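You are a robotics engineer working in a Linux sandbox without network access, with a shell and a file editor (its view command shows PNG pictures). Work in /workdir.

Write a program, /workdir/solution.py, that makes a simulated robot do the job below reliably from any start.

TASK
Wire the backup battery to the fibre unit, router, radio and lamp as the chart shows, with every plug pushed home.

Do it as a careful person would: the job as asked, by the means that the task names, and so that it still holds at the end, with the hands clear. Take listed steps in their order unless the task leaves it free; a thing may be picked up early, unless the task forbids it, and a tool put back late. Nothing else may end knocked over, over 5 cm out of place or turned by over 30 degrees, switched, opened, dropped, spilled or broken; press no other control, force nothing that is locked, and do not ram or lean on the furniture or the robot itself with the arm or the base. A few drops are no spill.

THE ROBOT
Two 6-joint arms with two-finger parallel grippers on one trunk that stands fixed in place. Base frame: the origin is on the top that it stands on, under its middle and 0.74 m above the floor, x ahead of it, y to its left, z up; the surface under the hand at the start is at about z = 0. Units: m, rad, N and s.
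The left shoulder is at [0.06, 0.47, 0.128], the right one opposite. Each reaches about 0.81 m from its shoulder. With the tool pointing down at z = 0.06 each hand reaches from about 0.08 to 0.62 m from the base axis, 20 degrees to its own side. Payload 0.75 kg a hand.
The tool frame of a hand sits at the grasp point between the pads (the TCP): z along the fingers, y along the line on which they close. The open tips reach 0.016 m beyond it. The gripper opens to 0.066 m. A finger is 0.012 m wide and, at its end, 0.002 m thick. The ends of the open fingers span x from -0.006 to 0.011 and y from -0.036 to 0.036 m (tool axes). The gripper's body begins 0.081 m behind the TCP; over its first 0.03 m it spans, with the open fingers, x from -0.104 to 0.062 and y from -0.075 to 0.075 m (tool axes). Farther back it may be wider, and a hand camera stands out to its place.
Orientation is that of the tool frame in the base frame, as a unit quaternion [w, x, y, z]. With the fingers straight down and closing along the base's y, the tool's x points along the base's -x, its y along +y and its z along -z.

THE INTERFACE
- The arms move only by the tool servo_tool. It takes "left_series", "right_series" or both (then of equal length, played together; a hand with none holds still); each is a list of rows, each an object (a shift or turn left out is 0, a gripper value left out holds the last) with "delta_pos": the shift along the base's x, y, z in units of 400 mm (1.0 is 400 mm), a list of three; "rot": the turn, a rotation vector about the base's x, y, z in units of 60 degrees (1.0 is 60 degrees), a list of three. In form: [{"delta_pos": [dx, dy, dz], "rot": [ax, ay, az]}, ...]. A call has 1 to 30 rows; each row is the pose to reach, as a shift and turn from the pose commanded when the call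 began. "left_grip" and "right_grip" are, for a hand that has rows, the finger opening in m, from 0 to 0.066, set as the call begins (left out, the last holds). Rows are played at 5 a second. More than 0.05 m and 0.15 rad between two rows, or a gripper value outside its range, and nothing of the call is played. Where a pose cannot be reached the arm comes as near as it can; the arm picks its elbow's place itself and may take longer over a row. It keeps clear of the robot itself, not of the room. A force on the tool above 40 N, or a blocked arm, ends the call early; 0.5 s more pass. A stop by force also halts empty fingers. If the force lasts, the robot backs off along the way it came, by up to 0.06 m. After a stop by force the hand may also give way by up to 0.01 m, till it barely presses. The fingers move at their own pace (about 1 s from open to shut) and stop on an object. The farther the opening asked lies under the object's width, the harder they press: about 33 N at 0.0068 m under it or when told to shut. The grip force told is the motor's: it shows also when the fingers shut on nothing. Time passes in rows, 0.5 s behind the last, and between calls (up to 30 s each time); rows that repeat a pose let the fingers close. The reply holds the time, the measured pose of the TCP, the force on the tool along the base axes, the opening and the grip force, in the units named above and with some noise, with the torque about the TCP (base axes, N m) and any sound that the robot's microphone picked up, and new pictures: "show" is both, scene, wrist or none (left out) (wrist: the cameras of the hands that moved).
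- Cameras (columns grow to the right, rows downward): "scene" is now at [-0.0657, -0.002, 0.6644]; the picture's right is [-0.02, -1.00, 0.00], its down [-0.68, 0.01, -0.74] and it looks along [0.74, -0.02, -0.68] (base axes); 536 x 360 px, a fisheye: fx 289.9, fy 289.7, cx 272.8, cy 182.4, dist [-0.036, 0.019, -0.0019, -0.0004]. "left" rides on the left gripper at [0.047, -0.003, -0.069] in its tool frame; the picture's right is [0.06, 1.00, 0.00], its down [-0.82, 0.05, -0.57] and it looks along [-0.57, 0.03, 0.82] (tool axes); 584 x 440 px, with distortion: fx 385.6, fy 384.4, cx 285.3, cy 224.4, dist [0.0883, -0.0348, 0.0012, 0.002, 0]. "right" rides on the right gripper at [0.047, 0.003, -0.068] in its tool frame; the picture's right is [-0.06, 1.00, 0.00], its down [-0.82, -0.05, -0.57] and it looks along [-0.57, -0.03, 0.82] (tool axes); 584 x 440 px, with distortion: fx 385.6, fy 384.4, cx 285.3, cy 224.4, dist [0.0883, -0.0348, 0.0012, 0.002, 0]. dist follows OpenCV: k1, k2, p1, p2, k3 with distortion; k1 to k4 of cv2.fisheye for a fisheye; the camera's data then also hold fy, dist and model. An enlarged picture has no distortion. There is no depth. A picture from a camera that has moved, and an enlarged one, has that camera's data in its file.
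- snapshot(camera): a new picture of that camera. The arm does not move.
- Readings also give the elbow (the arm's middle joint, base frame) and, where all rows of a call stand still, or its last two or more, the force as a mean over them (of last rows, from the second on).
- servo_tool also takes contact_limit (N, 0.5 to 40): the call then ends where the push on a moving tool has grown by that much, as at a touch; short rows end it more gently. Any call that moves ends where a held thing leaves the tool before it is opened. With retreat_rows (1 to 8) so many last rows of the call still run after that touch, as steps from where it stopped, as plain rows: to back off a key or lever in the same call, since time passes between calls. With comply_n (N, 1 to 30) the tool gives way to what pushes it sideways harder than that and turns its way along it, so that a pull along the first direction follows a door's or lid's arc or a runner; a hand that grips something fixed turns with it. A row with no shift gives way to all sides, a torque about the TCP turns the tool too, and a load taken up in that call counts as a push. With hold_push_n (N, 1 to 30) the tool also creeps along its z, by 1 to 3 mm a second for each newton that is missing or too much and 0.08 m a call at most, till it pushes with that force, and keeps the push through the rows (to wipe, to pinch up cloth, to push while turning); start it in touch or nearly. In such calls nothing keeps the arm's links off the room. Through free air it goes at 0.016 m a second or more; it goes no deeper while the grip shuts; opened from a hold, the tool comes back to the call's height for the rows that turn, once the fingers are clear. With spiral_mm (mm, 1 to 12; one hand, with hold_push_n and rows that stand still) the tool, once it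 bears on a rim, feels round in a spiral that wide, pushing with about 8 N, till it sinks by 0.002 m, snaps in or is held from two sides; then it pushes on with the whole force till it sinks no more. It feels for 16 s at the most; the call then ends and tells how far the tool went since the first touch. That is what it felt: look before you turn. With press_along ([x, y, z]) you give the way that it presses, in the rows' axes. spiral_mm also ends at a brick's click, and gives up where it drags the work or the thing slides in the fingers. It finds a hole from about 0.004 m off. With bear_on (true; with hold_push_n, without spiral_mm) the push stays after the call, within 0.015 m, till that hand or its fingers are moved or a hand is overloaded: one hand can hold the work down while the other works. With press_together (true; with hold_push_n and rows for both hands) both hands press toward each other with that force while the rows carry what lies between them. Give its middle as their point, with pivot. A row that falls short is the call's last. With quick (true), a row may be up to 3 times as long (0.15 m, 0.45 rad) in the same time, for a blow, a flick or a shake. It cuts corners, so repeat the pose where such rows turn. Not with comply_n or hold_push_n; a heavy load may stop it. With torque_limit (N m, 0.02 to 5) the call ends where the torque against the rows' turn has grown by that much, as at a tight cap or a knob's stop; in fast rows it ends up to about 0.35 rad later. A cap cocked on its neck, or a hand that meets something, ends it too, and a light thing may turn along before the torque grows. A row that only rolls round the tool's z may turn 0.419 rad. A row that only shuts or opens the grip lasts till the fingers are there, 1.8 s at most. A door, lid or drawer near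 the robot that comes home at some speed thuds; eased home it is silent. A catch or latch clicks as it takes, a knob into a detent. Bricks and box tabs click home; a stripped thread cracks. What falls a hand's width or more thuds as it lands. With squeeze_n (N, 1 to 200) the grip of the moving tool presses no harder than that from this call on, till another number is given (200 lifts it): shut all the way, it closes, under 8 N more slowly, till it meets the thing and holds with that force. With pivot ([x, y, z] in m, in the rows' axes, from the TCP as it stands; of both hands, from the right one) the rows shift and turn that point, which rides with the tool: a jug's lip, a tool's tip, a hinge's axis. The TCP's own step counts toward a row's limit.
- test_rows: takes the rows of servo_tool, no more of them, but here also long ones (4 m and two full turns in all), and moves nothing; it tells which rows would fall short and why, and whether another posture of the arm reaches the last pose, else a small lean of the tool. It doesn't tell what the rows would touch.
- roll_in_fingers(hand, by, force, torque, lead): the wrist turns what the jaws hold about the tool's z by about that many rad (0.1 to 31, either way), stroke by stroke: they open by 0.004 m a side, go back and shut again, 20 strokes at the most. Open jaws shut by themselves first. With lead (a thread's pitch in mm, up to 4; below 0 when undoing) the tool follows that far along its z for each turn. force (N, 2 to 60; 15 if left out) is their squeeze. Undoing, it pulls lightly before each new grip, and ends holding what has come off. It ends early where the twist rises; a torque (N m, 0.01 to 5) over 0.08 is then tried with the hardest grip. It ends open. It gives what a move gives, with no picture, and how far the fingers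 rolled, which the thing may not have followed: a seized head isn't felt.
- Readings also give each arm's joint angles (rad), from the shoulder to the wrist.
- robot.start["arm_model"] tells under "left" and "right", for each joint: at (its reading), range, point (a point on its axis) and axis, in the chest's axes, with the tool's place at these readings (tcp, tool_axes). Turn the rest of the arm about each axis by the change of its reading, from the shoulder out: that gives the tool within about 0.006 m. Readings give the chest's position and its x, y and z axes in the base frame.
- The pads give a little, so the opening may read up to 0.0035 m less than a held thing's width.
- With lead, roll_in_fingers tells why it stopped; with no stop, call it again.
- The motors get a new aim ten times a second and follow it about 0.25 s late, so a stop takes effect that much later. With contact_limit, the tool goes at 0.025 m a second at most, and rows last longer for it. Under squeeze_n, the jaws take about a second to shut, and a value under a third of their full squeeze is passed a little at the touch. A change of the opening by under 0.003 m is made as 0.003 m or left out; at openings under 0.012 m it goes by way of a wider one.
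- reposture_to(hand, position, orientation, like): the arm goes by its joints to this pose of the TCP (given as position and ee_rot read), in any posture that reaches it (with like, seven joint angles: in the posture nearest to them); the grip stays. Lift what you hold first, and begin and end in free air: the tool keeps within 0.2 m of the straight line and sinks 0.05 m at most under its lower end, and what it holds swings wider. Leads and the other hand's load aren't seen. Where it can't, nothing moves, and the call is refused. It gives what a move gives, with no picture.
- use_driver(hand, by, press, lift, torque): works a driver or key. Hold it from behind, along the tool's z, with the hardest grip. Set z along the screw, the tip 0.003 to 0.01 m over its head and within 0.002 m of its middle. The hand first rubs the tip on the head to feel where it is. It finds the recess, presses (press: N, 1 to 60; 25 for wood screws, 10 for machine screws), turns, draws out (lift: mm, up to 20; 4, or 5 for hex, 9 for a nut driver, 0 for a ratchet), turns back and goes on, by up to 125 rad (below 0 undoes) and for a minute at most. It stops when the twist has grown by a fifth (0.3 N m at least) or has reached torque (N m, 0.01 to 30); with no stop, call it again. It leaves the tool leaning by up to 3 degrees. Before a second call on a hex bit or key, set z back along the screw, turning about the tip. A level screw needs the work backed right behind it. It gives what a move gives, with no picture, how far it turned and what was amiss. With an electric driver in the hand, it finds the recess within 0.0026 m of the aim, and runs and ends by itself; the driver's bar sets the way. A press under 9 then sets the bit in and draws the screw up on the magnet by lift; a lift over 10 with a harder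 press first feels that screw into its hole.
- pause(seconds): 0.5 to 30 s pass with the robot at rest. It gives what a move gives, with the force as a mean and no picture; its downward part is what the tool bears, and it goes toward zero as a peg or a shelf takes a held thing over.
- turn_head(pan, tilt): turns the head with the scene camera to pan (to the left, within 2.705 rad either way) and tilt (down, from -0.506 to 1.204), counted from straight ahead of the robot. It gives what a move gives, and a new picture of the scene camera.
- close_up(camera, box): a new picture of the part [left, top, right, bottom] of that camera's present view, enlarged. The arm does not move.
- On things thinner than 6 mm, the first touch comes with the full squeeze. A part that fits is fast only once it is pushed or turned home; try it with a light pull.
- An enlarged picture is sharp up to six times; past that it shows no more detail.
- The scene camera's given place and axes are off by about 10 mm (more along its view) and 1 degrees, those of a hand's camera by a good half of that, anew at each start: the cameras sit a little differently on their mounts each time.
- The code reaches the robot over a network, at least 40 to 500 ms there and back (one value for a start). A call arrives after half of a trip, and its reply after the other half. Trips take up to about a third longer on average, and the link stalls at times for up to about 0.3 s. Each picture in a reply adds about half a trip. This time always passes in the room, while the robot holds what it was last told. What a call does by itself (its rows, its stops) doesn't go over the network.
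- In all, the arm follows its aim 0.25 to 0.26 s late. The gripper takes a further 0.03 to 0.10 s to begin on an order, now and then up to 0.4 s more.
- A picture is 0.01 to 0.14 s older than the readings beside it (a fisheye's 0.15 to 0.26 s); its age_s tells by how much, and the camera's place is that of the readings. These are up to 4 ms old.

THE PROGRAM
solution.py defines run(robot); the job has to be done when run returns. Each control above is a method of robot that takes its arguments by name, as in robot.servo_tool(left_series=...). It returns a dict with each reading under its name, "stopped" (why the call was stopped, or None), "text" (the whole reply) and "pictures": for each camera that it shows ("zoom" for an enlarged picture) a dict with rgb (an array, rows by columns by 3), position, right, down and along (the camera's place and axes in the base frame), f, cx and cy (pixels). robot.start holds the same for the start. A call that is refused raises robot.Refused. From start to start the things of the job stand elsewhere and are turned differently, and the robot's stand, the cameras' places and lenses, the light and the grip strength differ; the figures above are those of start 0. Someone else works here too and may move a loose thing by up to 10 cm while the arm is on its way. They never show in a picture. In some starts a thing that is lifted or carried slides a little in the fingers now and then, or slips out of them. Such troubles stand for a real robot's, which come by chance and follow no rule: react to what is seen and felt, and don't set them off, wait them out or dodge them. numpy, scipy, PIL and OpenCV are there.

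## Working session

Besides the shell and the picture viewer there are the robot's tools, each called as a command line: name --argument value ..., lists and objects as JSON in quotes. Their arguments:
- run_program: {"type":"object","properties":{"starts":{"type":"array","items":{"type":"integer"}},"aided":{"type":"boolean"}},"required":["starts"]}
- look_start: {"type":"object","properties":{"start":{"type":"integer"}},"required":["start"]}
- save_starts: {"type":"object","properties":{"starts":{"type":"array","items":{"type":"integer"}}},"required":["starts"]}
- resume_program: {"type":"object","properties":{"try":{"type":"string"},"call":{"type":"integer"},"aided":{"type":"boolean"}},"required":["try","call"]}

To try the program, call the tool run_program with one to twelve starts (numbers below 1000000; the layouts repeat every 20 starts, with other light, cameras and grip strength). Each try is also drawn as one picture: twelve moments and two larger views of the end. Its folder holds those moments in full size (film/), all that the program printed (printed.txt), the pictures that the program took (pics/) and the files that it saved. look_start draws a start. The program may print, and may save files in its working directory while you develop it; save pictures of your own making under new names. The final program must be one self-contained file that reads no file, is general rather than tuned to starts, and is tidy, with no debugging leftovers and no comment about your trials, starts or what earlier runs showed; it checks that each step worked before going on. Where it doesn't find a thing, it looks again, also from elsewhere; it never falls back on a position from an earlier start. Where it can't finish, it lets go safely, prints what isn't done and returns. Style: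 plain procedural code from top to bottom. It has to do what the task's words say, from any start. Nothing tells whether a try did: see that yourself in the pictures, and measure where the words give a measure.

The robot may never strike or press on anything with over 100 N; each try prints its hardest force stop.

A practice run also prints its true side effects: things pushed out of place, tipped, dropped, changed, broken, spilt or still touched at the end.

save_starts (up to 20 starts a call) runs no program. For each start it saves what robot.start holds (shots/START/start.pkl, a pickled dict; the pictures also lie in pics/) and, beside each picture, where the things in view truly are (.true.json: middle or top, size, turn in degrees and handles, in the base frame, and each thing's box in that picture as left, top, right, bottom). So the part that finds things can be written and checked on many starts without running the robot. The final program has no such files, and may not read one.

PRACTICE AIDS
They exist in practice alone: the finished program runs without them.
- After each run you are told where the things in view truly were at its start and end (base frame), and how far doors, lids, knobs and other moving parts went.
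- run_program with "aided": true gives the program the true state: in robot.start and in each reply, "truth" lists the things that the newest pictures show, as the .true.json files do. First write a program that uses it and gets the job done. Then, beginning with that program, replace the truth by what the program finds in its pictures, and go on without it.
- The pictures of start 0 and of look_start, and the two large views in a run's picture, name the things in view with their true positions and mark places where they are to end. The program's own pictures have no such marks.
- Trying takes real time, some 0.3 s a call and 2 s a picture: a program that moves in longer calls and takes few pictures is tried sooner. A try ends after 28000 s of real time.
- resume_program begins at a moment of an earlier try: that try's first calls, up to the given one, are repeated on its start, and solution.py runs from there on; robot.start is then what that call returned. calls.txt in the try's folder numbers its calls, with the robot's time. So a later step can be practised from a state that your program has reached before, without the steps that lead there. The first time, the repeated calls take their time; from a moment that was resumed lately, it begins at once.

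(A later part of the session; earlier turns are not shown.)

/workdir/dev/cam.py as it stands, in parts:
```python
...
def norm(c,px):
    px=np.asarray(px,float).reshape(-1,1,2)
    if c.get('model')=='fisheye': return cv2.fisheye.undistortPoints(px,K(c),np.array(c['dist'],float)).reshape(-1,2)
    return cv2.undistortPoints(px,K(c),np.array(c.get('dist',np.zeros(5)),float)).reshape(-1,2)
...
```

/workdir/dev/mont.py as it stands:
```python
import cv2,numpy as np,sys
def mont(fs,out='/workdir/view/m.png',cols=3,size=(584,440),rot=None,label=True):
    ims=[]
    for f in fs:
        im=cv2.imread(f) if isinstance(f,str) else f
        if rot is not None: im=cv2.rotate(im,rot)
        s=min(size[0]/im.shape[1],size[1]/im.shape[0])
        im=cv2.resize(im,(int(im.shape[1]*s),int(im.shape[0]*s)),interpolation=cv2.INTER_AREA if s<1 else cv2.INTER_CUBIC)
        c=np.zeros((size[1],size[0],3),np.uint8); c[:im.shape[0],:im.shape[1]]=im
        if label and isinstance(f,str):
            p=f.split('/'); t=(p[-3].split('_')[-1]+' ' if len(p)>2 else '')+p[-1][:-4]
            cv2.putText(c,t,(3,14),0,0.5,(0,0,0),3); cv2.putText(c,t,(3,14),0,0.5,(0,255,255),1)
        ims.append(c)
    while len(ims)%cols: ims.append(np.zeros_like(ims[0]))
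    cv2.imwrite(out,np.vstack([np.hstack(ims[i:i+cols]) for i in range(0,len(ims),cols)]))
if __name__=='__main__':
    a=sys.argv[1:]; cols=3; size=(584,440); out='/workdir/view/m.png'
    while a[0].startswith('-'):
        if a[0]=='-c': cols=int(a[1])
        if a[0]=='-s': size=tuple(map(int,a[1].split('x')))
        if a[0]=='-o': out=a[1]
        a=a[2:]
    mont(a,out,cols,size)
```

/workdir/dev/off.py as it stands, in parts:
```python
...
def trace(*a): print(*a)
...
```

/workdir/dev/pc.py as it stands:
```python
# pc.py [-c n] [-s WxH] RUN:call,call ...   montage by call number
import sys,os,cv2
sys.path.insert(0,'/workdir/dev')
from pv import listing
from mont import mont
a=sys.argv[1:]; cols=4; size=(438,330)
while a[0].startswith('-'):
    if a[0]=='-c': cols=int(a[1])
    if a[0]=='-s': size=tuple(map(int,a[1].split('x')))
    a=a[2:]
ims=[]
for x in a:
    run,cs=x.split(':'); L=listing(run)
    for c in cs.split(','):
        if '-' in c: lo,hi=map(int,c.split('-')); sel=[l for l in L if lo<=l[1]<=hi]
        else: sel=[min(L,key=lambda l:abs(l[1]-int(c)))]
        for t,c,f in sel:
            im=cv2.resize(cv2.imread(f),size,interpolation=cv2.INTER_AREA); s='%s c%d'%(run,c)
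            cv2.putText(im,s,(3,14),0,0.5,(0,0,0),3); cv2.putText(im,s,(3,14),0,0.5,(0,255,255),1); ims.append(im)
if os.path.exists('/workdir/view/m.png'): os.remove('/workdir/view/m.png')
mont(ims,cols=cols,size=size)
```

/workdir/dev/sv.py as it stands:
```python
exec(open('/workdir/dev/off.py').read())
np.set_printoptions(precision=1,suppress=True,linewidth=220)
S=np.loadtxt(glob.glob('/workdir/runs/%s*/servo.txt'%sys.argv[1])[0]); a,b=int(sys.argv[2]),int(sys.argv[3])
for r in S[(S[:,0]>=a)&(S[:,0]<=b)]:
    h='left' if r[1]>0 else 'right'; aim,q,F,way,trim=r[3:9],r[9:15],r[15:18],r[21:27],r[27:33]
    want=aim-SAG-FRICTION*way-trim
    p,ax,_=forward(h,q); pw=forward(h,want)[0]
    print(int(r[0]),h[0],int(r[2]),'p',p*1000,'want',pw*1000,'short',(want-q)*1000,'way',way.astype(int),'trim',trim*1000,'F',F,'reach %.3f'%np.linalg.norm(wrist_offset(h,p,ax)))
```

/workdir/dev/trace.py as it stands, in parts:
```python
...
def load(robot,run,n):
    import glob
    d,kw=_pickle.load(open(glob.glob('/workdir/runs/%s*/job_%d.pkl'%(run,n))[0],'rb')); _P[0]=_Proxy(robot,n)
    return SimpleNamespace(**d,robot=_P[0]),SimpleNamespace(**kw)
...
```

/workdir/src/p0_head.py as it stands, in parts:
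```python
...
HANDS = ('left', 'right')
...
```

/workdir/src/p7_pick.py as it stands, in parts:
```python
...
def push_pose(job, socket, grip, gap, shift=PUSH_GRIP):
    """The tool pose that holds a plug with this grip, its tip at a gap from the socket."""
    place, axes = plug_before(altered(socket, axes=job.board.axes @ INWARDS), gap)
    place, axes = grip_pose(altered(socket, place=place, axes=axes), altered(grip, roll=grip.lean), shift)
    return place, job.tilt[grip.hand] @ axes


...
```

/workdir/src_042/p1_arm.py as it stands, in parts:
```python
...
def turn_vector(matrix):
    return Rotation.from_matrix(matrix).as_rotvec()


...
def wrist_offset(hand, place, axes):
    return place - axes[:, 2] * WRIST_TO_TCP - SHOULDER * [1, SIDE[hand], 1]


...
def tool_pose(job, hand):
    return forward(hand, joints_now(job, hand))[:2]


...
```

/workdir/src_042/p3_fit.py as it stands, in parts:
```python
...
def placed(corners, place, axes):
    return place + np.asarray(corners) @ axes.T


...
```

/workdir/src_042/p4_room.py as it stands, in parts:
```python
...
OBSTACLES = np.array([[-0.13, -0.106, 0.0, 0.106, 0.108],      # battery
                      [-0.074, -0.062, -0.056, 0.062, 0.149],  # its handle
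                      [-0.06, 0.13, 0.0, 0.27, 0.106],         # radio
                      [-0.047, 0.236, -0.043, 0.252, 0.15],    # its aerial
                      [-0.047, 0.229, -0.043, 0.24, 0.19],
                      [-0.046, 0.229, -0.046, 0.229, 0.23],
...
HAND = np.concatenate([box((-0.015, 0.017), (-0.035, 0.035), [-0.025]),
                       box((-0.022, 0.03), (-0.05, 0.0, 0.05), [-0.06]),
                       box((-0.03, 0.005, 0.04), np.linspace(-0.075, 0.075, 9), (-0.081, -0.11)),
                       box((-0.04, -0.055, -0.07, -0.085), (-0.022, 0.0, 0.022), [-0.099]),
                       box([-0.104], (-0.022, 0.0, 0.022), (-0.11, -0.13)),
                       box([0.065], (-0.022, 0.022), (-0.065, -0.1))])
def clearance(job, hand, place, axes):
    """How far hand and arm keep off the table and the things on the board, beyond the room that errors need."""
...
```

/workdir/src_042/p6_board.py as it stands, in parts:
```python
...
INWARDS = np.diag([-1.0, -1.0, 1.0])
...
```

```bash
cd /workdir; awk '$1>=205 && $1<=310' runs/042_start23/trace.txt | grep -v hole | cut -c1-190 | sed -E 's/ at \[/ @[/' | head -60
```

```text
205 364 recognise white flat 0.9326 0.65 lead 0.9326 [0.4868 0.1404 -0.003] bearing -108.9 tilt [4.595 12.82] 6
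205 364 pick white flat {'hand': 'left', 'facing': 180, 'pitch': 18, 'roll': 0, 'lean': 0, 'cost': np.float64(34.93136395724833)} [0.4874 0.1452 0.003] -108.9 -0.005 [33 1] [0 0]
207 367 recognise white flat 1.484 0.9545 lead 1.484 [0.4907 0.1585 0.013] bearing -108.7 tilt [5.896 -2.492] 6
210 372  down [1.666 0.1792 -3.515] 0.026
213 376 held 0.8889 [-4.013 -0.056 16.62] [-26.26 -0.3828 22.44] [2.916 14.67 0.4471] 0.016
215 381 held 0.932 [-3.226 -0.075 17.02] [-26.22 -0.4475 17.27] [0.081 0.6355 0.927] 0.016
217 383  sight 0.9887 miss [-23.7 0.9655 2.604] gap 29.43 [0.5611 0.4954 0.065] @[315.4 58.17 49.92] [-1.591 3.167 4.642] F [10.9 -14.2 -1.2]
219 385  sight 0.9672 miss [-18.67 -1.098 -0.085] gap 27.77 [-0.123 0.018 -0.094] @[315.8 58.52 49.7] [-1.558 3.055 4.707] F [9.8 -12.6 -1.6]
220 385 held 0.9327 [-3.204 -0.068 16.98] [-26.2 -0.3968 17.22] [0.1175 0.5902 0.8194] 0.016
222 387  sight 0.9194 miss [-14.3 1.374 -1.27] gap 24.73 [-0.008 -0.023 -0.1562] @[315.8 58.96 49.45] [-1.558 3.072 4.707] F [10.9 -14.1 -1.6]
224 389  sight 0.9335 miss [-12.09 -0.4743 0.6345] gap 20.41 [0.012 0.004 -0.100] @[315.7 59.21 49.47] [-1.555 3.088 4.709] F [10.9 -13.4 -0.6]
226 392  sight 0.8867 miss [-6.806 0.6108 1.466] gap 14.34 [0.000 0.011 -0.039] @[315.7 59.78 49.13] [-1.555 3.098 4.707] F [9.8 -12.7 -1.1]
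228 394  sight 0.8981 miss [-3.092 -0.6134 0.8747] gap 11.24 [0.016 0.049 -0.053] @[315.6 59.98 48.53] [-1.554 3.106 4.707] F [10.5 -11.9 -1.2]
230 396 held 0.9249 [-3.183 -0.034 16.95] [-26.18 -0.2686 17.21] [0.098 0.6619 0.5838] 0.016
231 396  sight 0.878 miss [-1.008 0.7294 1.133] gap 8.873 [0.4136 0.3796 0.2108] @[315.6 60.13 48.11] [-1.547 3.111 4.711] F [12.1 -13.7 -0.2]
231 396 drive 2 [0.000 0.000] False slid 0.022
233 398 held 0.9251 [-3.208 -0.030 17] [-26.21 -0.2539 17.24] [0.048 0.5739 0.5585] 0.016
234 398  sight 0.8766 miss [-0.3189 0.2984 0.9647] gap 8.379 [0.4994 0.2476 -0.5529] @[315.5 60.59 48.25] [-1.539 3.116 4.714] F [18.2 -16.7 0.2]
234 398 drive 5 [-0.7509 -1.582] False slid -0.004
236 400 held 0.9126 [-3.227 -0.024 17.03] [-26.22 -0.2527 17.21] [0.1656 0.466 0.568] 0.016
237 400  sight 0.8051 miss [0.1694 -0.9996 0.8325] gap 8.088 [0.2321 -0.081 -0.5747] @[315.5 60.59 48.71] [-1.535 3.117 4.72] F [18 -9.8 -2.5]
237 400 drive 8 [-1.433 -2.886] False slid -0.022
239 402 held 0.9188 [-3.227 -0.018 17.03] [-26.23 -0.2252 17.21] [0.1058 0.4675 0.5162] 0.016
240 402  sight 0.7497 miss [0.341 -1.085 0.7018] gap 8.04 [0.2437 -0.1113 -0.5213] @[315.5 60.91 48.85] [-1.527 3.119 4.727] F [25.7 -14.7 -0.9]
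240 402 drive 11 [-0.5702 -3.838] False slid -0.022
242 404 held 0.9079 [-3.217 -0.016 17.01] [-26.22 -0.2105 17.21] [0.091 0.4921 0.4829] 0.016
243 404  sight 0.8323 miss [0.1855 -1.048 0.8721] gap 8.026 [0.2613 -0.074 -0.4664] @[315.5 61.2 48.49] [-1.522 3.121 4.732] F [29.1 -11.9 0.2]
243 404 drive 14 [0.4262 -4.615] False slid -0.013
247 410 held 0.9212 [-3.195 -0.010 16.97] [-26.19 -0.1639 17.22] [0.071 0.6262 0.3824] 0.016
249 412  sight 0.9872 miss [-23.24 0.083 -0.1499] gap 32.39 [0.1475 0.1128 0.081] @[315.8 58.37 49.84] [-1.596 3.109 4.67] F [11.1 -13 -2.3]
251 414  sight 0.9679 miss [-19.02 1.479 0.6672] gap 27.22 [0.077 0.1527 0.1181] @[315.4 58.55 49.61] [-1.576 3.195 4.71] F [10.8 -13 -2.5]
252 414 held 0.93 [-3.234 -0.006 17.03] [-26.23 -0.1437 17.22] [0.057 0.4552 0.3422] 0.016
254 416  sight 0.9552 miss [-13.07 -0.7616 0.948] gap 21.06 [0.015 -0.043 0.1793] @[315.6 59.08 48.96] [-1.57 3.188 4.717] F [8.8 -10.7 -1.3]
256 418  sight 0.9564 miss [-10.89 0.5164 0.8243] gap 19.02 [-0.051 0.036 -0.1766] @[315.6 59.32 49.09] [-1.565 3.196 4.721] F [6.4 -8.1 -2.9]
258 420  sight 0.9487 miss [-6.454 0.2884 -0.4316] gap 15.92 [-0.3143 -0.1257 -0.3912] @[315.6 59.66 48.77] [-1.556 3.201 4.727] F [10.2 -12.6 -1.2]
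260 422  sight 0.9174 miss [-3.181 0.4347 0.1556] gap 12.05 [-0.092 -0.078 0.2072] @[315.5 59.92 48.49] [-1.549 3.211 4.73] F [10.2 -11.8 -1.1]
262 424 held 0.9203 [-3.216 0.009 17.01] [-26.22 -0.091 17.22] [0.090 0.5173 0.248] 0.016
263 424  sight 0.9324 miss [-0.8538 0.067 0.2472] gap 9.571 [0.049 0.2193 0.2448] @[315.4 60.37 47.96] [-1.536 3.218 4.739] F [10.7 -13 -1.6]
263 424 drive 2 [0.000 0.000] False slid 0.018
265 426 held 0.9203 [-3.222 0.013 17.03] [-26.22 -0.079 17.21] [0.060 0.4605 0.2295] 0.016
266 426  sight 0.9244 miss [-0.5293 -0.4043 0.7514] gap 8.816 [0.24 0.090 -0.2141] @[315.4 60.47 48.09] [-1.525 3.224 4.746] F [10.5 -5 -7]
266 426 drive 5 [0.063 -0.4252] False slid 0.012
268 428 held 0.9133 [-3.224 0.015 17.03] [-26.22 -0.075 17.2] [0.092 0.431 0.2233] 0.016
269 428  sight 0.9136 miss [-0.3475 -0.4653 0.7429] gap 8.656 [0.2046 0.035 -0.1982] @[315.4 60.71 48.21] [-1.515 3.23 4.753] F [18.7 -9.2 -5.3]
269 428 drive 8 [0.4232 -1.38] False slid 0.010
271 430 held 0.9113 [-3.211 0.017 17.01] [-26.21 -0.064 17.2] [0.042 0.4794 0.2002] 0.016
272 430  sight 0.9186 miss [-0.3923 -0.3992 0.8077] gap 8.619 [0.3227 0.1314 -0.1691] @[315.4 60.94 48.23] [-1.504 3.235 4.76] F [26.4 -14 -0.3]
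272 430 drive 11 [0.8654 -2.292] False slid 0.023
274 432 held 0.9067 [-3.196 0.021 16.98] [-26.2 -0.053 17.19] [0.061 0.535 0.1851] 0.016
275 432  sight 0.8548 miss [-0.058 -0.3552 0.4975] gap 8.562 [0.2702 0.17 -0.1617] @[315.3 61.42 48.34] [-1.502 3.239 4.763] F [30.2 -13.2 -1.2]
275 432 drive 14 [1.245 -3.339] False slid 0.038
279 438 held 0.9233 [-3.211 0.024 17] [-26.21 -0.033 17.21] [0.015 0.5366 0.1411] 0.016
281 440  sight 0.9876 miss [-23.47 0.046 -0.6352] gap 33.32 [-0.064 -0.2708 0.042] @[316 58 50.07] [-1.616 2.98 4.663] F [11.3 -13.1 -1.3]
283 442  sight 0.9675 miss [-17.26 0.8851 0.4952] gap 25.66 [0.1372 0.1787 -0.015] @[315.3 58.64 49.13] [-1.555 3.182 4.73] F [10 -13.1 -0.8]
284 442 held 0.9227 [-3.204 0.027 16.99] [-26.2 -0.021 17.2] [0.031 0.5256 0.1206] 0.016
286 443  sight 0.8686 miss [-12.86 0.2961 -0.1213] gap 21.95 [0.066 0.1621 -0.078] @[316.2 59.17 49.85] [-1.556 3.199 4.729] F [10.5 -13.2 -1.3]
288 445  sight 0.836 miss [-12.67 0.193 0.081] gap 21.53 [0.081 0.1847 0.028] @[316.2 59.13 49.94] [-1.557 3.215 4.728] F [8.1 -10.5 -2.3]
290 447  sight 0.8617 miss [-7.253 -0.7075 0.4804] gap 15.75 [-0.1466 0.052 0.033] @[316.1 59.62 49.02] [-1.559 3.228 4.728] F [10.2 -11.9 -1.3]
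292 450  sight 0.8248 miss [-3.492 -0.8632 0.3976] gap 12.09 [-0.1897 0.069 0.1025] @[316 59.86 48.89] [-1.562 3.236 4.727] F [8.3 -9.2 -3.1]
294 452 held 0.9143 [-3.225 0.033 17.01] [-26.22 0.005 17.2] [0.042 0.4696 0.070] 0.016
```

```bash
cd /workdir; python3 dev/pc.py -c 5 -s 380x286 042_start23:213,218,220,221,223,227,229,231,232,235,236,238,239,303,304
```

```text
(no output)
```

View /workdir/view/m.png

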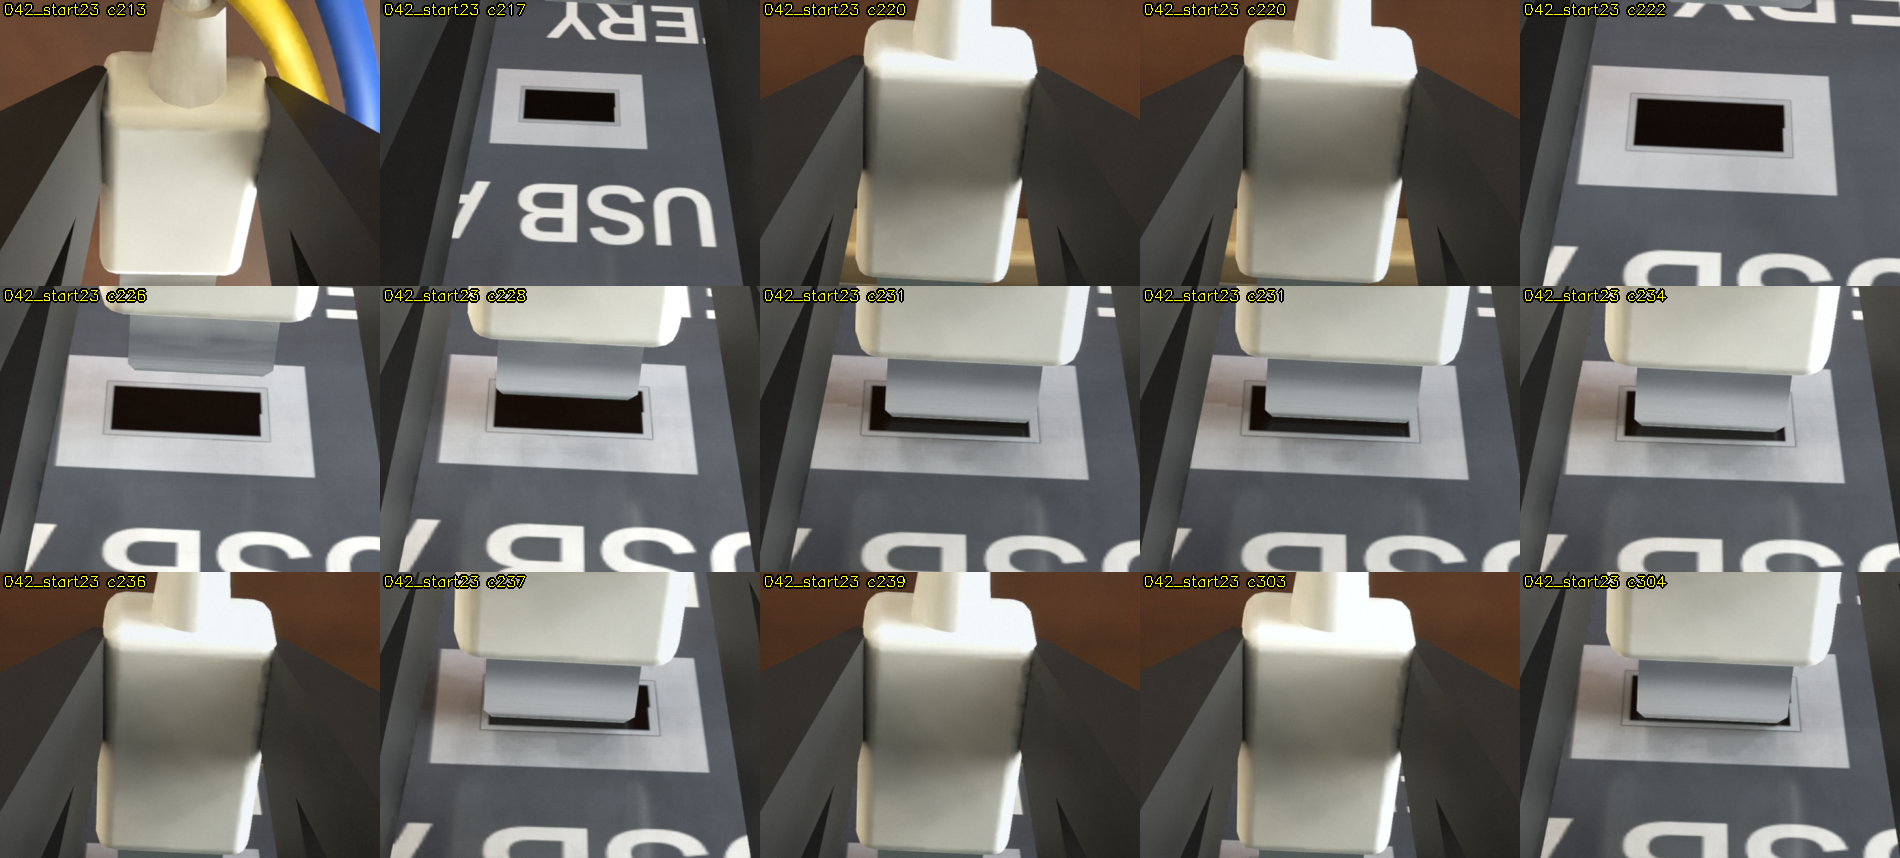

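```bash
cd /workdir; awk '($1>=300 && $1<=306) || ($1>=1176 && $1<=1230)' runs/042_start22/trace.txt | grep -v " hole 0" | cut -c1-170 | sed -E 's/ at \[/ @[/' | grep -v "held.*0.016$" | head -40; cat > dev/t33.py <<'E'
exec(open('/workdir/dev/off.py').read())
np.set_printoptions(precision=1,suppress=True,linewidth=220)
import re
# clearance of the hand at every drive state
for run in sorted(glob.glob('/workdir/runs/03[45]*')+glob.glob('/workdir/runs/042*')):
    L=open(run+'/trace.txt').read().split('\n')
    last=None
    for i,l in enumerate(L):
        if '== connect' in l: name=l.split('connect ')[1].rsplit(' ',1)[0]
        if ' drive ' in l:
            nxt=[m for m in L[i+1:i+6] if ' drive ' in m]
            if nxt and int(nxt[0].split()[3])>int(l.split()[3]): continue
            n=int(l.split()[0]); d,kw=pickle.load(open(run+'/job_%d.pkl'%n,'rb')); job=SimpleNamespace(**d); held,seen=kw['held'],kw['seen']
            if abs(job.sockets[name].across)>0.1: continue
            hand=job.busy; p,ax=tool_pose(job,hand)
            # true pose from the seen socket
            tp=(p-seen.place)@seen.axes@INWARDS+[0,seen.across,0.042]; ta=INWARDS@seen.axes.T@ax
            pts=placed(HAND,tp,ta)
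            b=np.maximum(pts[:,None]-OBSTACLES[:,2:],0); b[...,:2]=np.maximum(b[...,:2],OBSTACLES[:,:2]-pts[:,None,:2])
            dist=np.linalg.norm(b,axis=2); k=np.unravel_index(dist.argmin(),dist.shape)
            pitch=np.degrees(turn_vector(held.axes @ np.diag([-1, 1, -1.])))[1]
            if pitch<10 or not seen.inside: print(run[-11:],n,name,hand,'pitch %.1f z %.1f'%(pitch,held.place[2]*1000),'inside',seen.inside,'gap %.1f'%(seen.gap*1000),'dist %.1f'%(dist.min()*1000),HAND[k[0]]*1000,k[1],'clear %.1f'%(1000*clearance(job,hand,p,ax)))
E
python3 dev/t33.py
```

```text
306 682  hole -0.010
306 682  sight 0.000 miss [-14.63 -2.18 -4.73] gap 29.03 [2.216 1.174 0.046] @[330.7 -2.194 49.06] [-3.009 2.607 2.182] F [-10 15.8 -1.6]
306 682 SETBACK the socket of the USB B is not in sight
1180 2648  sight 0.9833 miss [-30.49 4.162 -12.32] gap 54.63 [0.566 0.1349 1.075] @[316.5 8.965 51.87] [-1.997 2.899 1.146] F [4.3 -7.5 -3.7]
1182 2651  sight 0.9692 miss [-19.1 -0.337 1.015] gap 26.84 [0.1249 0.589 0.1416] @[315.3 8.608 51.06] [-1.969 3.215 1.31] F [10.1 -12.8 -3.1]
1185 2655  sight 0.8497 miss [-13.11 -0.4607 0.6069] gap 21.47 [-0.2566 0.000 -0.2486] @[315.3 9.035 50.78] [-1.97 3.221 1.307] F [11.9 -15.4 -0.5]
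1187 2657  sight 0.9328 miss [-11.72 0.4601 0.5442] gap 20.14 [-0.1608 0.067 -0.175] @[315.3 8.929 50.4] [-1.967 3.225 1.31] F [11.4 -15 -0.8]
1189 2660  sight 0.9006 miss [-7.407 0.3576 0.5656] gap 15.86 [0.1925 -0.063 0.048] @[315.3 9.031 50.21] [-1.959 3.228 1.314] F [11.1 -15.4 -0.5]
1191 2663  sight 0.8254 miss [-4.598 -0.8672 -0.1483] gap 13.74 [0.2176 -0.010 0.073] @[315.2 9.174 49.99] [-1.951 3.229 1.322] F [11.5 -15.3 -1.5]
1194 2666  sight 0.7677 miss [-0.7248 -0.4404 0.7307] gap 8.832 [0.3756 0.9863 0.3339] @[315.2 9.268 49.88] [-1.943 3.233 1.326] F [9.7 -11.5 -2.8]
1194 2666 drive 2 [0.000 0.000] False slid 0.3597
1197 2669  sight 0.7767 miss [-0.3493 -1.196 1.203] gap 8.11 [0.2194 0.6893 0.4807] @[315.2 9.39 50.1] [-1.938 3.237 1.328] F [6.3 2.3 -5.9]
1197 2669 drive 5 [0.7262 -1.454] False slid 0.3037
1203 2679  sight 0.9851 miss [-23.1 0.1094 -1.352] gap 33.75 [-0.016 -0.1627 0.2628] @[315.6 8.619 51.64] [-2.036 3.097 1.179] F [12.9 -16.4 -1.5]
1205 2681  sight 0.969 miss [-18.17 0.3431 0.9641] gap 26.1 [0.041 -0.008 0.085] @[315.2 8.869 50.82] [-1.906 3.274 1.167] F [11.4 -14.3 -1.5]
1208 2684  sight 0.8052 miss [-12.94 -0.2512 0.576] gap 21.31 [0.025 0.1113 -0.1949] @[315.9 8.959 51.29] [-1.91 3.288 1.165] F [11.4 -15.2 -2]
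1210 2687  sight 0.7631 miss [-11.61 0.4424 0.9342] gap 19.62 [-0.045 0.111 -0.053] @[315.9 9.426 51.54] [-1.912 3.301 1.162] F [10.5 -13.3 -2.1]
1212 2690  sight 0.7329 miss [-6.776 -0.7402 0.3047] gap 15.46 [-0.1115 0.057 0.047] @[315.9 9.237 51.06] [-1.913 3.31 1.159] F [12.4 -16 -1]
1214 2692  sight 0.7037 miss [-3.31 -0.5936 -0.186] gap 12.47 [-0.116 0.064 0.096] @[315.9 9.449 50.94] [-1.911 3.317 1.158] F [11.9 -15.3 -1.7]
1217 2695  sight 0.7433 miss [0.4114 0.1111 1.312] gap 7.519 [-0.7742 -0.4643 -0.002] @[315.9 9.275 50.61] [-1.907 3.318 1.16] F [12.4 -14.7 -1.6]
1217 2695 drive 2 [0.000 0.000] False slid -0.053
1220 2698  sight 0.6387 miss [1.065 0.3719 1.209] gap 7.027 [-0.4347 -0.7367 0.4] @[315.9 9.503 50.97] [-1.903 3.318 1.161] F [14.6 -12 -1.3]
1220 2698 drive 5 [-0.1327 -1.302] False slid -0.066
1223 2701  sight 0.671 miss [1.225 0.2136 1.221] gap 6.913 [-0.2444 -0.9961 0.3651] @[315.9 9.633 51.1] [-1.9 3.319 1.163] F [23.1 -18 0.2]
1223 2701 drive 8 [-0.3429 -2.323] False slid -0.1127
1226 2704  sight 0.652 miss [1.59 -0.2411 1.21] gap 6.617 [-0.4868 -1.262 0.4289] @[315.9 10.07 51.37] [-1.896 3.32 1.164] F [26.4 -17.5 0.000]
1226 2704 drive 11 [-0.3839 -3.204] False slid -0.1302
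1227 2707 press stopped 14 stopped in row 5 (left hand): the force on the tool passed its limit a
1229 2707  sight 0.666 miss [0.4757 -1.305 0.9187] gap 7.673 [-0.2437 0.069 0.3245] @[315.9 9.303 50.87] [-1.892 3.321 1.166] F [5.5 -7.8 1.6]
1229 2707 drive 14 [0.1601 -3.917] False slid 0.2076
/034_start5 211 USB B left pitch 8.5 z 13.8 inside True gap 1.6 dist 7.9 [-15.  35. -25.] 0 clear 0.4
/034_start5 305 USB A right pitch 8.8 z 12.3 inside True gap -3.1 dist 6.4 [-15.  35. -25.] 0 clear 1.6
/035_start2 386 USB A right pitch 9.7 z 13.3 inside True gap -0.4 dist 7.0 [-15. -35. -25.] 0 clear 4.2
/035_start5 193 USB B left pitch 9.1 z 11.3 inside True gap 1.4 dist 7.8 [-15.  35. -25.] 0 clear 0.0
042_start20 267 USB A left pitch 10.0 z 14.7 inside True gap 2.9 dist 10.8 [-15. -35. -25.] 0 clear -0.2
042_start22 414 USB A right pitch 8.7 z 11.9 inside True gap -0.3 dist 5.9 [-15. -35. -25.] 0 clear 2.4
042_start22 1197 USB B left pitch 2.9 z 15.8 inside False gap 8.1 dist 10.8 [-15.  35. -25.] 0 clear 4.2
042_start22 1229 USB B left pitch 3.1 z 15.8 inside False gap 7.7 dist 10.2 [-15.  35. -25.] 0 clear 4.3
042_start22 1261 USB B left pitch 2.8 z 15.8 inside False gap 8.2 dist 10.0 [-15.  35. -25.] 0 clear 4.1
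042_start22 1284 USB B left pitch 2.7 z 15.8 inside False gap 8.0 dist 9.9 [-15.  35. -25.] 0 clear 3.8
042_start22 1307 USB B left pitch 3.0 z 15.7 inside False gap 7.4 dist 10.1 [-15.  35. -25.] 0 clear 3.8
042_start23 243 USB A left pitch 0.6 z 17.0 inside False gap 8.0 dist 10.5 [-85. -22. -99.] 1 clear 6.5
042_start23 275 USB A left pitch 0.5 z 17.0 inside False gap 8.6 dist 9.9 [-85. -22. -99.] 1 clear 5.9
042_start23 307 USB A left pitch 0.5 z 17.0 inside False gap 9.1 dist 9.5 [-85. -22. -99.] 1 clear 5.8
042_start23 339 USB A left pitch 0.5 z 17.0 inside False gap 8.9 dist 9.2 [-85. -22. -99.] 1 clear 5.8
042_start23 371 USB A left pitch 0.5 z 17.0 inside False gap 7.2 dist 10.3 [-15. -35. -25.] 0 clear 6.7
042_start25 261 USB B left pitch 6.8 z 15.0 inside True gap 2.6 dist 8.8 [-15.  35. -25.] 0 clear 1.2
042_start25 357 USB A right pitch 9.5 z 14.4 inside True gap -0.3 dist 7.2 [-15.  35. -25.] 0 clear 1.5
042_start25 449 12 V right pitch 18.4 z 13.3 inside False gap 10.9 dist 26.3 [-15.  35. -25.] 0 clear 21.2
042_start25 469 12 V right pitch 19.5 z 13.3 inside False gap 12.0 dist 26.3 [-15.  35. -25.] 0 clear 21.5
042_start25 489 12 V right pitch 19.8 z 13.2 inside False gap 14.3 dist 27.0 [-15.  35. -25.] 0 clear 22.9
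042_start25 521 12 V right pitch 19.8 z 13.2 inside False gap 8.8 dist 20.8 [-15.  35. -25.] 0 clear 17.3
042_start25 553 12 V right pitch 20.8 z 13.1 inside False gap 9.9 dist 19.6 [-15.  35. -25.] 0 clear 15.9
```

```bash
cd /workdir; cat > dev/t34.py <<'E'
import glob,re,numpy as np
rows=[]
for run in sorted(glob.glob('/workdir/runs/03[45]*')+glob.glob('/workdir/runs/042*')):
    L=open(run+'/trace.txt').read().split('\n'); seq=[]
    def flush():
        if seq: rows.append((name,pitch,run[-11:],seq[:]))
        seq.clear()
    for i,l in enumerate(L):
        if '== connect' in l: flush(); name=l.split('connect ')[1].rsplit(' ',1)[0]
        if ' held ' in l and 'SETBACK' not in l and 'stopped' not in l: p=float(re.findall(r'\[([^\]]*)\]',l)[2].split()[1])
        if ' sight ' in l and 'miss' in l: m=[float(v) for v in re.search(r'miss \[([^\]]*)\]',l).group(1).split()]
        if ' drive ' in l:
            if l.split()[3]=='2': flush(); pitch=p
            seq.append((m,'True' in l,l.split()[0]))
for name in ('USB A','USB B','radio'):
    for n,p,r,seq in sorted([x for x in rows if x[0]==name],key=lambda x:x[1]):
        ins=[k for k,s in enumerate(seq) if s[1]]
        k=ins[0] if ins else len(seq)-1
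        print(n,'%4.1f'%p,r,seq[0][2],'IN' if ins else '--',' '.join('(%.1f %.1f %.1f)'%tuple(s[0]) for s in seq[:k+1]))
E
python3 dev/t34.py
```

```text
USB A  0.5 042_start23 327 -- (0.4 0.8 0.7) (0.8 0.3 0.6) (0.8 0.1 0.7) (1.2 -0.5 0.5) (0.6 -1.5 -0.5)
USB A  0.5 042_start23 295 -- (0.2 0.2 0.5) (0.5 0.3 0.9) (0.6 0.2 0.9) (0.6 0.2 0.9) (0.2 -0.9 -0.2)
USB A  0.5 042_start23 359 -- (0.7 0.3 0.1) (1.3 0.3 -0.2) (1.2 0.2 -0.0) (1.4 -0.6 0.3) (1.6 -0.7 0.3)
USB A  0.5 042_start23 263 -- (-0.9 0.1 0.2) (-0.5 -0.4 0.8) (-0.3 -0.5 0.7) (-0.4 -0.4 0.8) (-0.1 -0.4 0.5)
USB A  0.7 042_start23 231 -- (-1.0 0.7 1.1) (-0.3 0.3 1.0) (0.2 -1.0 0.8) (0.3 -1.1 0.7) (0.2 -1.0 0.9)
USB A  8.0 /034_start5 290 IN (0.4 1.3 -0.0) (3.0 0.3 -0.1)
USB A  8.5 042_start25 345 IN (0.7 -0.2 0.0) (3.5 0.1 -0.0)
USB A  8.8 042_start22 399 IN (0.4 1.6 0.2) (2.9 0.1 0.2)
USB A  9.3 042_start20 252 IN (0.7 0.8 -0.4) (3.2 0.3 -0.2)
USB A  9.8 /035_start2 374 IN (0.6 0.2 0.0) (3.0 0.2 0.1)
USB A 10.2 /035_start5 275 IN (0.1 0.9 0.2) (2.6 0.4 0.2)
USB A 10.5 /034_start2 303 IN (0.5 0.2 0.2) (2.3 0.4 0.4) (4.2 0.1 0.3)
USB A 11.4 042_start24 473 IN (0.7 -0.6 -0.2) (2.7 0.0 0.2)
USB A 13.0 /034_start3 265 IN (0.3 -0.2 0.1) (3.0 -0.2 -0.1)
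USB A 13.7 /034_start4 235 IN (0.3 -0.3 0.1) (2.9 -0.2 0.2)
USB A 16.6 /035_start9 347 IN (0.5 0.1 -0.0) (2.8 -0.4 -0.1)
USB A 16.6 /035_start6 289 IN (0.6 -0.1 -0.1) (3.4 0.2 0.2)
USB A 17.1 042_start21 264 IN (0.4 -1.3 0.1) (1.1 -1.0 0.2) (4.3 0.2 -0.1)
USB A 17.4 042_start26 249 IN (1.1 -0.1 -0.2) (4.0 0.0 -0.5)
USB A 17.5 042_start27 263 IN (1.3 -0.2 -0.1) (3.2 -0.2 0.0)
USB A 17.6 042_start28 233 IN (0.9 -0.1 -0.2) (2.7 -0.3 0.1)
USB A 17.7 042_start29 314 IN (1.0 0.3 -0.1) (3.2 -0.3 0.1)
USB A 18.1 /035_start8 257 IN (1.0 0.5 -0.3) (2.7 -0.4 -0.2)
USB A 18.6 /035_start7 267 IN (0.9 -0.7 -0.1) (3.1 -0.3 0.0)
USB A 25.5 042_start23 511 IN (0.9 0.9 0.2) (3.7 -0.0 0.2)
USB B  2.5 042_start22 1217 -- (0.4 0.1 1.3) (1.1 0.4 1.2) (1.2 0.2 1.2) (1.6 -0.2 1.2) (0.5 -1.3 0.9)
USB B  3.7 042_start22 1281 -- (-0.1 0.0 -0.3) (0.4 -1.6 0.4)
USB B  3.9 042_start22 1194 -- (-0.7 -0.4 0.7) (-0.3 -1.2 1.2)
USB B  4.4 042_start22 1249 -- (-0.2 0.5 0.6) (0.6 -1.0 0.9) (0.8 -1.1 0.8) (1.1 -1.0 0.6) (0.5 -2.3 0.0)
USB B  5.3 042_start22 1304 -- (-0.7 -0.6 1.0) (0.2 -1.3 1.1)
USB B  7.0 042_start25 246 IN (0.5 -1.3 -0.0) (3.1 0.3 0.1)
USB B  8.6 /034_start5 196 IN (0.4 -0.4 -0.0) (3.0 -0.2 0.0)
USB B  9.6 /035_start5 178 IN (0.1 -0.8 0.3) (3.0 -0.0 0.1)
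USB B 10.7 /035_start6 214 IN (0.4 -0.9 0.0) (3.0 -0.1 0.2)
USB B 12.6 /035_start7 214 IN (0.4 0.1 0.0) (2.9 -0.2 0.2)
USB B 14.1 042_start24 1279 IN (0.5 -0.1 0.1) (2.4 -0.3 0.3) (2.6 -0.2 0.3)
USB B 14.1 042_start20 173 IN (0.5 -0.7 -0.2) (4.1 0.1 -0.1)
USB B 15.5 /035_start8 205 IN (0.8 -0.7 0.0) (3.2 -0.1 0.0)
USB B 15.6 /034_start3 186 IN (0.8 0.2 -0.1) (3.4 0.5 -0.2)
USB B 15.6 042_start26 174 IN (1.1 -0.2 -0.2) (3.2 -0.1 -0.1)
USB B 15.8 /034_start4 155 IN (0.8 0.1 -0.1) (2.4 -0.3 0.3) (2.9 -0.1 0.1)
USB B 16.0 /035_start6 825 IN (0.8 -0.7 -0.0) (3.1 -0.3 0.1)
USB B 16.6 /035_start9 781 IN (0.7 1.0 -0.3) (2.8 -0.3 -0.1)
USB B 16.8 042_start27 176 IN (1.1 0.5 -0.2) (2.9 -0.3 0.0)
USB B 17.0 042_start23 180 IN (0.7 0.3 0.2) (3.4 0.2 -0.0)
USB B 17.1 042_start28 179 IN (0.6 0.1 -0.0) (2.9 -0.3 -0.1)
USB B 23.2 042_start21 213 IN (1.3 0.0 -0.2) (2.7 -0.3 -0.0)
radio 21.2 042_start29 770 IN (0.2 -0.2 0.1) (2.2 -0.6 -0.1)
radio 23.2 /035_start7 626 IN (0.7 0.3 -0.2) (2.6 -0.3 0.4)
radio 23.4 042_start24 954 IN (0.6 -1.1 0.1) (2.7 -0.3 0.3)
radio 23.5 /035_start9 679 IN (0.3 -1.1 -0.1) (1.7 -0.8 -0.1) (3.0 -0.3 -0.0)
radio 25.1 /034_start4 562 IN (-0.2 -0.6 0.0) (1.5 -0.1 0.4) (2.5 -0.4 0.2)
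radio 25.3 /035_start5 617 IN (-0.5 -1.4 0.1) (1.7 -0.4 -0.0) (3.2 -0.3 0.0)
radio 25.4 042_start25 1005 IN (-0.3 -0.8 0.1) (1.4 -0.5 0.1) (3.1 -0.3 0.1)
radio 25.4 /035_start8 649 IN (0.7 -0.6 -0.1) (2.5 -0.5 0.4)
radio 25.5 042_start22 912 IN (0.6 -0.4 -0.0) (3.0 -0.4 -0.2)
radio 25.5 /034_start2 756 IN (-0.3 -0.2 -0.0) (1.6 -0.3 -0.0) (2.8 -0.4 -0.1)
radio 25.6 042_start20 662 IN (0.5 0.1 -0.3) (3.0 0.0 -0.1)
radio 25.8 042_start27 650 IN (0.1 -0.5 -0.1) (2.1 -0.4 0.2)
radio 25.9 /035_start6 674 IN (-0.1 -1.0 0.1) (1.8 -0.6 0.5) (5.0 0.4 0.5)
radio 25.9 042_start23 1102 IN (0.1 -0.0 0.0) (1.9 -0.1 0.2)
radio 26.0 042_start26 603 IN (0.4 -0.2 0.0) (2.8 -0.3 0.1)
radio 26.0 /035_start2 992 IN (0.2 0.5 -0.3) (2.2 0.2 -0.2)
radio 26.1 /034_start3 590 IN (0.0 0.3 -0.1) (1.9 0.6 -0.2)
radio 26.4 042_start28 570 IN (0.3 0.3 0.0) (3.2 -0.1 -0.1)
radio 27.6 042_start21 651 IN (0.5 -0.1 -0.1) (2.7 -0.6 -0.2)
```

```bash
cd /workdir; for s in 0 1 2 3 4 5 6 7 8 9; do grep -a "^[0-9]* [0-9]* USB [AB] [a-z]* \[" runs/042_start2$s/trace.txt | cut -d' ' -f3- | sed 's/left/l/g; s/right/r/g; s/ 0\]/]/g'; done; grep -a "socket USB B" runs/042_start2*/trace.txt | cut -c1-140; awk '$1>=300 && $1<=306' runs/042_start22/trace.txt | cut -c1-200; python3 dev/sv.py 042_start22 301 306 | cut -c1-200
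```

```text
USB A white [[l 11]]
USB B orange [[l 18] [l 22] [l 26]]
USB A white [[l 18] [l 14] [l 22] [l 26] [l 30]]
USB B orange [[l 18] [l 14] [l 22] [l 26] [l 30] [l 34]]
USB A white [[r 11] [r 8] [r 14] [r 18] [r 22] [r 26] [r 30]]
USB B orange [[l 8]]
USB A white [[l 18] [l 14] [l 22] [l 26] [l 30]]
USB B orange [[l 18] [l 14] [l 22] [l 26] [l 30] [l 34]]
USB A white [[l 14] [l 18] [r 14] [r 18] [l 22] [r 22] [l 26] [r 26] [r 30]]
USB B orange [[l 18] [l 14] [l 11] [l 22] [l 26] [l 30] [l 34]]
USB A white [[r 11] [r 14] [r 18] [r 22] [r 26] [r 30]]
USB B orange [[l 8]]
USB A white [[l 18] [l 14] [l 22] [l 26]]
USB B orange [[l 18] [l 14] [l 22] [l 26] [l 30] [l 34]]
USB A white [[l 18] [l 14] [l 11] [l 22] [l 26] [l 30]]
USB B orange [[l 18] [l 14] [l 22] [l 26] [l 30] [l 34]]
USB A white [[l 18] [l 14] [l 22] [l 26]]
USB B orange [[l 18] [l 14] [l 22] [l 26] [l 30] [l 34]]
USB A white [[l 18] [l 14] [l 22] [l 26]]
USB B orange [[l 18] [l 14] [l 22] [l 26] [l 30] [l 34]]
runs/042_start20/trace.txt:21 46 socket USB B 0.9925 [0.3149 0.048 0.039] [-0.3265 -3.424 0.6256]
runs/042_start21/trace.txt:30 74 socket USB B 0.9944 [0.3157 0.1053 0.044] [-1.243 -0.9697 -1.764]
runs/042_start22/trace.txt:24 59 socket USB B 0.991 [0.3201 0.001 0.042] [-3.787 -0.6487 -2.896]
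runs/042_start23/trace.txt:21 44 socket USB B 0.9936 [0.3142 0.1059 0.052] [-1.641 2.532 4.272]
runs/042_start24/trace.txt:31 71 socket USB B 0.9907 [0.2713 0.062 0.031] [4.612 -5.524 -2.227]
runs/042_start25/trace.txt:24 55 socket USB B 0.9893 [0.3191 -0.003 0.040] [-1.806 -2.385 5.276]
runs/042_start26/trace.txt:21 45 socket USB B 0.9939 [0.3168 0.1032 0.042] [0.003 -2.419 -0.5544]
runs/042_start27/trace.txt:21 47 socket USB B 0.9942 [0.3154 0.1074 0.048] [-0.4955 0.5662 0.6767]
runs/042_start28/trace.txt:21 43 socket USB B 0.9932 [0.316 0.1026 0.043] [-0.7729 -2.501 -0.834]
runs/042_start29/trace.txt:21 50 socket USB B 0.9935 [0.3157 0.103 0.044] [-2.04 -1.005 -0.278]
302 675 held 0.9465 [0.323 0.1141 13.91] [-22.57 0.026 16.14] [-2.916 5.559 0.3612] 0.016
304 679 held 0.9552 [0.378 0.1185 13.83] [-22.5 0.1524 16.22] [-2.848 5.977 0.064] 0.016
306 682  hole -0.010
306 682  sight 0.000 miss [-14.63 -2.18 -4.73] gap 29.03 [2.216 1.174 0.046] at [330.7 -2.194 49.06] [-3.009 2.607 2.182] F [-10 15.8 -1.6]
306 682 SETBACK the socket of the USB B is not in sight
301 l 0 p [419.   58.3  61. ] want [417.7  60.6  62. ] short [-0.  -8.8 13.7 -3.   1.6 -4.5] way [ 1 -1 -1  1  1  1] trim [-0.7 -5.1 -2.9  1.5 -6.  -1.9] F [ 3.4 -2.5 -5.5] reach 0.584
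303 l 0 p [373.9   2.6  54.5] want [374.3   3.6  54.2] short [-1.3  3.7 -6.  -1.1  8.5  0.1] way [ 1  1  1  1 -1 -1] trim [-0.7 -5.1 -2.9  1.5 -6.  -1.9] F [ 2.7 -3.3  3.3] reach 0.581
305 l 0 p [369.4   1.9  56.7] want [368.5   3.3  54.2] short [ 1.   0.7  6.9 -3.   0.2  1.5] way [ 1  1 -1  1  1 -1] trim [-0.7 -5.1 -2.9  1.5 -6.  -1.9] F [-10.   15.8  -1.6] reach 0.582
```

```bash
cd /workdir; cat > dev/t35.py <<'E'
exec(open('/workdir/dev/off.py').read())
import re
for run in ['042_start22','042_start25','034_start2','034_start5','042_start20']:
    run='/workdir/runs/'+run
    fs=sorted(glob.glob(run+'/job_*.pkl'),key=lambda f:int(re.findall(r'job_(\d+)',f)[0]))
    d,kw=pickle.load(open(fs[0],'rb')); job=SimpleNamespace(**d)
    s=job.sockets['USB A' if '20' in run[-3:] else 'USB B']
    for hand in HANDS:
        out=[]
        for p in (8,10,12,14,16,18):
            g=SimpleNamespace(hand=hand,facing=180,pitch=p,roll=0,lean=0)
            poses=[push_pose(job,s,g,gap) for gap in (-0.009,0.005)]
            out.append('%d: %.0f/%.0f'%(p,1000*np.linalg.norm(wrist_offset(hand,*poses[1])),1000*min(clearance(job,hand,*q) for q in poses)))
        print(run[-11:],hand,np.degrees(turn_vector(job.tilt[hand])).round(1),' | '.join(out))
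E
python3 dev/t35.py
```

```text
042_start22 left [-3.1  2.6  2.1] 8: 576/3 | 10: 579/2 | 12: 583/-2 | 14: 587/-9 | 16: 591/-17 | 18: 594/-26
042_start22 right [-3.5  0.7 -2.4] 8: 592/-18 | 10: 596/-18 | 12: 599/-18 | 14: 603/-15 | 16: 606/-15 | 18: 609/-14
042_start25 left [-0.1 -0.5  1.3] 8: 581/1 | 10: 584/-2 | 12: 588/-6 | 14: 592/-13 | 16: 596/-21 | 18: 599/-29
042_start25 right [-1.4 -1.2  5.2] 8: 581/-19 | 10: 586/-17 | 12: 590/-18 | 14: 594/-17 | 16: 598/-13 | 18: 603/-14
/034_start2 left [-2.8  2.5  1.9] 8: 577/4 | 10: 581/1 | 12: 584/-3 | 14: 588/-10 | 16: 592/-18 | 18: 596/-27
/034_start2 right [-3.8  0.8 -2.4] 8: 593/-18 | 10: 596/-18 | 12: 600/-18 | 14: 603/-15 | 16: 607/-14 | 18: 610/-14
/034_start5 left [ 0.6 -1.5  1.5] 8: 581/0 | 10: 585/-2 | 12: 588/-7 | 14: 592/-13 | 16: 596/-21 | 18: 599/-29
/034_start5 right [-1.2 -1.1  5.3] 8: 581/-19 | 10: 585/-17 | 12: 590/-18 | 14: 594/-16 | 16: 598/-13 | 18: 603/-14
042_start20 left [ 0.  -3.3  0.5] 8: 568/-1 | 10: 572/2 | 12: 576/3 | 14: 580/-2 | 16: 584/-7 | 18: 588/-15
042_start20 right [-2.9 -2.1  0.1] 8: 589/-1 | 10: 593/2 | 12: 597/4 | 14: 601/6 | 16: 604/7 | 18: 608/-3
```

```bash
cd /workdir; awk '$1>=425 && $1<=470' runs/042_start25/trace.txt | grep -v " hole 0" | cut -c1-150 | sed -E 's/ at \[/ @[/' | head -24; python3 dev/pc.py -c 5 -s 380x286 042_start22:302,304,306 042_start25:425,433,437,445,449,469,489,521,553 042_start23:787,805,913
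```

```text
425 741 recognise blue round 1.013 0.9789 lead 1.013 [0.4143 -0.4036 0.007] bearing 88.23 tilt [-1.953 -1.033] 3
428 747  down [-0.3235 0.7873 -0.842] 0.020
431 751 held 0.9416 [-1.089 0.1505 13.4] [-23.27 0.050 20.55] [0.039 17.85 0.2454] 0.011
433 756 held 0.9314 [-1.12 0.1619 13.54] [-23.27 -0.004 20.76] [0.063 18.06 0.4037] 0.011
435 758  sight 0.9518 miss [-28.17 2.865 0.1854] gap 37.43 [0.2774 -0.7428 0.4109] @[319.4 -102.5 41.2] [-1.062 -1.684 5.205] F [13.6 14.3 -0.9]
437 760  sight 0.8324 miss [-20.65 1.406 0.2884] gap 29.41 [-0.066 0.1416 -0.6202] @[319.5 -101.9 41.17] [-1.222 -1.485 5.678] F [13.8 13.6 -0.5]
438 760 held 0.9325 [-1.04 0.1692 13.34] [-23.15 0.010 20.7] [0.059 18.4 0.3877] 0.011
440 763  sight 0.771 miss [-16.87 1.908 0.6623] gap 24.97 [-0.3241 0.3236 -0.7833] @[318.4 -101.9 40.78] [-1.222 -1.49 5.677] F [15.3 14.1 -2.1]
442 766  sight 0.7762 miss [-14.35 1.766 -0.7997] gap 24.85 [-0.414 0.2882 -0.7292] @[318.4 -101.6 40.62] [-1.222 -1.494 5.675] F [14.8 11.8 -2.5]
444 769  sight 0.7745 miss [-10.25 1.262 0.3577] gap 18.9 [-0.2402 0.2488 -0.3477] @[318.3 -101.2 40.5] [-1.223 -1.498 5.673] F [13.3 11.1 -2.5]
446 772  sight 0.7991 miss [-7.577 2.134 1.834] gap 14.02 [-0.3621 0.5102 -0.4355] @[318.3 -100.8 40.54] [-1.226 -1.5 5.671] F [9.3 5.9 -2]
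448 776 held 0.9268 [-0.9224 0.1765 13.13] [-22.99 0.046 20.6] [0.047 18.7 0.3194] 0.011
449 776  sight 0.8367 miss [-5.081 3.058 2.23] gap 10.93 [-0.3859 1.004 -0.7794] @[318.3 -101 40.84] [-1.227 -1.501 5.669] F [18.3 13.9 0.3]
449 776 drive 2 [0.000 0.000] False slid 0.1801
453 782 held 0.8701 [-1.046 0.203 13.65] [-23.09 0.1842 21.2] [0.001 18.91 0.047] 0.011
455 784  sight 0.9824 miss [-18.03 -4.91 -2.278] gap 31.19 [0.5349 0.3447 1.805] @[321.2 -101.4 41.98] [-1.003 -0.2599 5.114] F [12.7 13.8 -0.6]
457 786  sight 0.9502 miss [-20.82 0.6656 -0.2329] gap 31.14 [0.4665 -1.436 0.2725] @[319.3 -101.8 41.21] [-0.8627 -1.626 5.236] F [13.5 13.2 -1.1]
458 786 held 0.9155 [-0.8994 0.2172 13.32] [-22.86 0.1844 21.11] [0.007 19.53 0.081] 0.011
460 789  sight 0.7874 miss [-15.64 1.293 1.566] gap 22.4 [0.009 -0.2574 -0.037] @[318.9 -101.8 40.97] [-0.8654 -1.627 5.235] F [12.4 13.9 -1.1]
462 792  sight 0.8228 miss [-10.34 0.5434 -0.100] gap 19.8 [-0.1219 0.009 -0.061] @[318.9 -101.1 40.66] [-0.8681 -1.628 5.235] F [11.1 12.9 -0.8]
464 794  sight 0.7946 miss [-8.425 -0.079 -0.1124] gap 17.84 [-0.134 0.1726 -0.2052] @[318.8 -101.1 40.96] [-0.8714 -1.625 5.234] F [12.2 11.2 -1.6]
466 796  sight 0.8044 miss [-7.075 0.7206 0.7898] gap 14.95 [-0.3349 0.6564 -0.5856] @[318.8 -101 40.94] [-0.8745 -1.624 5.233] F [13.4 12.8 -1.1]
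468 800 held 0.9355 [-0.8225 0.2052 13.2] [-22.75 0.1731 21.09] [0.006 19.8 0.080] 0.011
469 800  sight 0.8559 miss [-4.744 3.396 1.172] gap 11.99 [-0.2503 0.9697 -1.192] @[318.8 -100.9 40.94] [-0.8785 -1.621 5.235] F [2.7 -1.2 -4]
```

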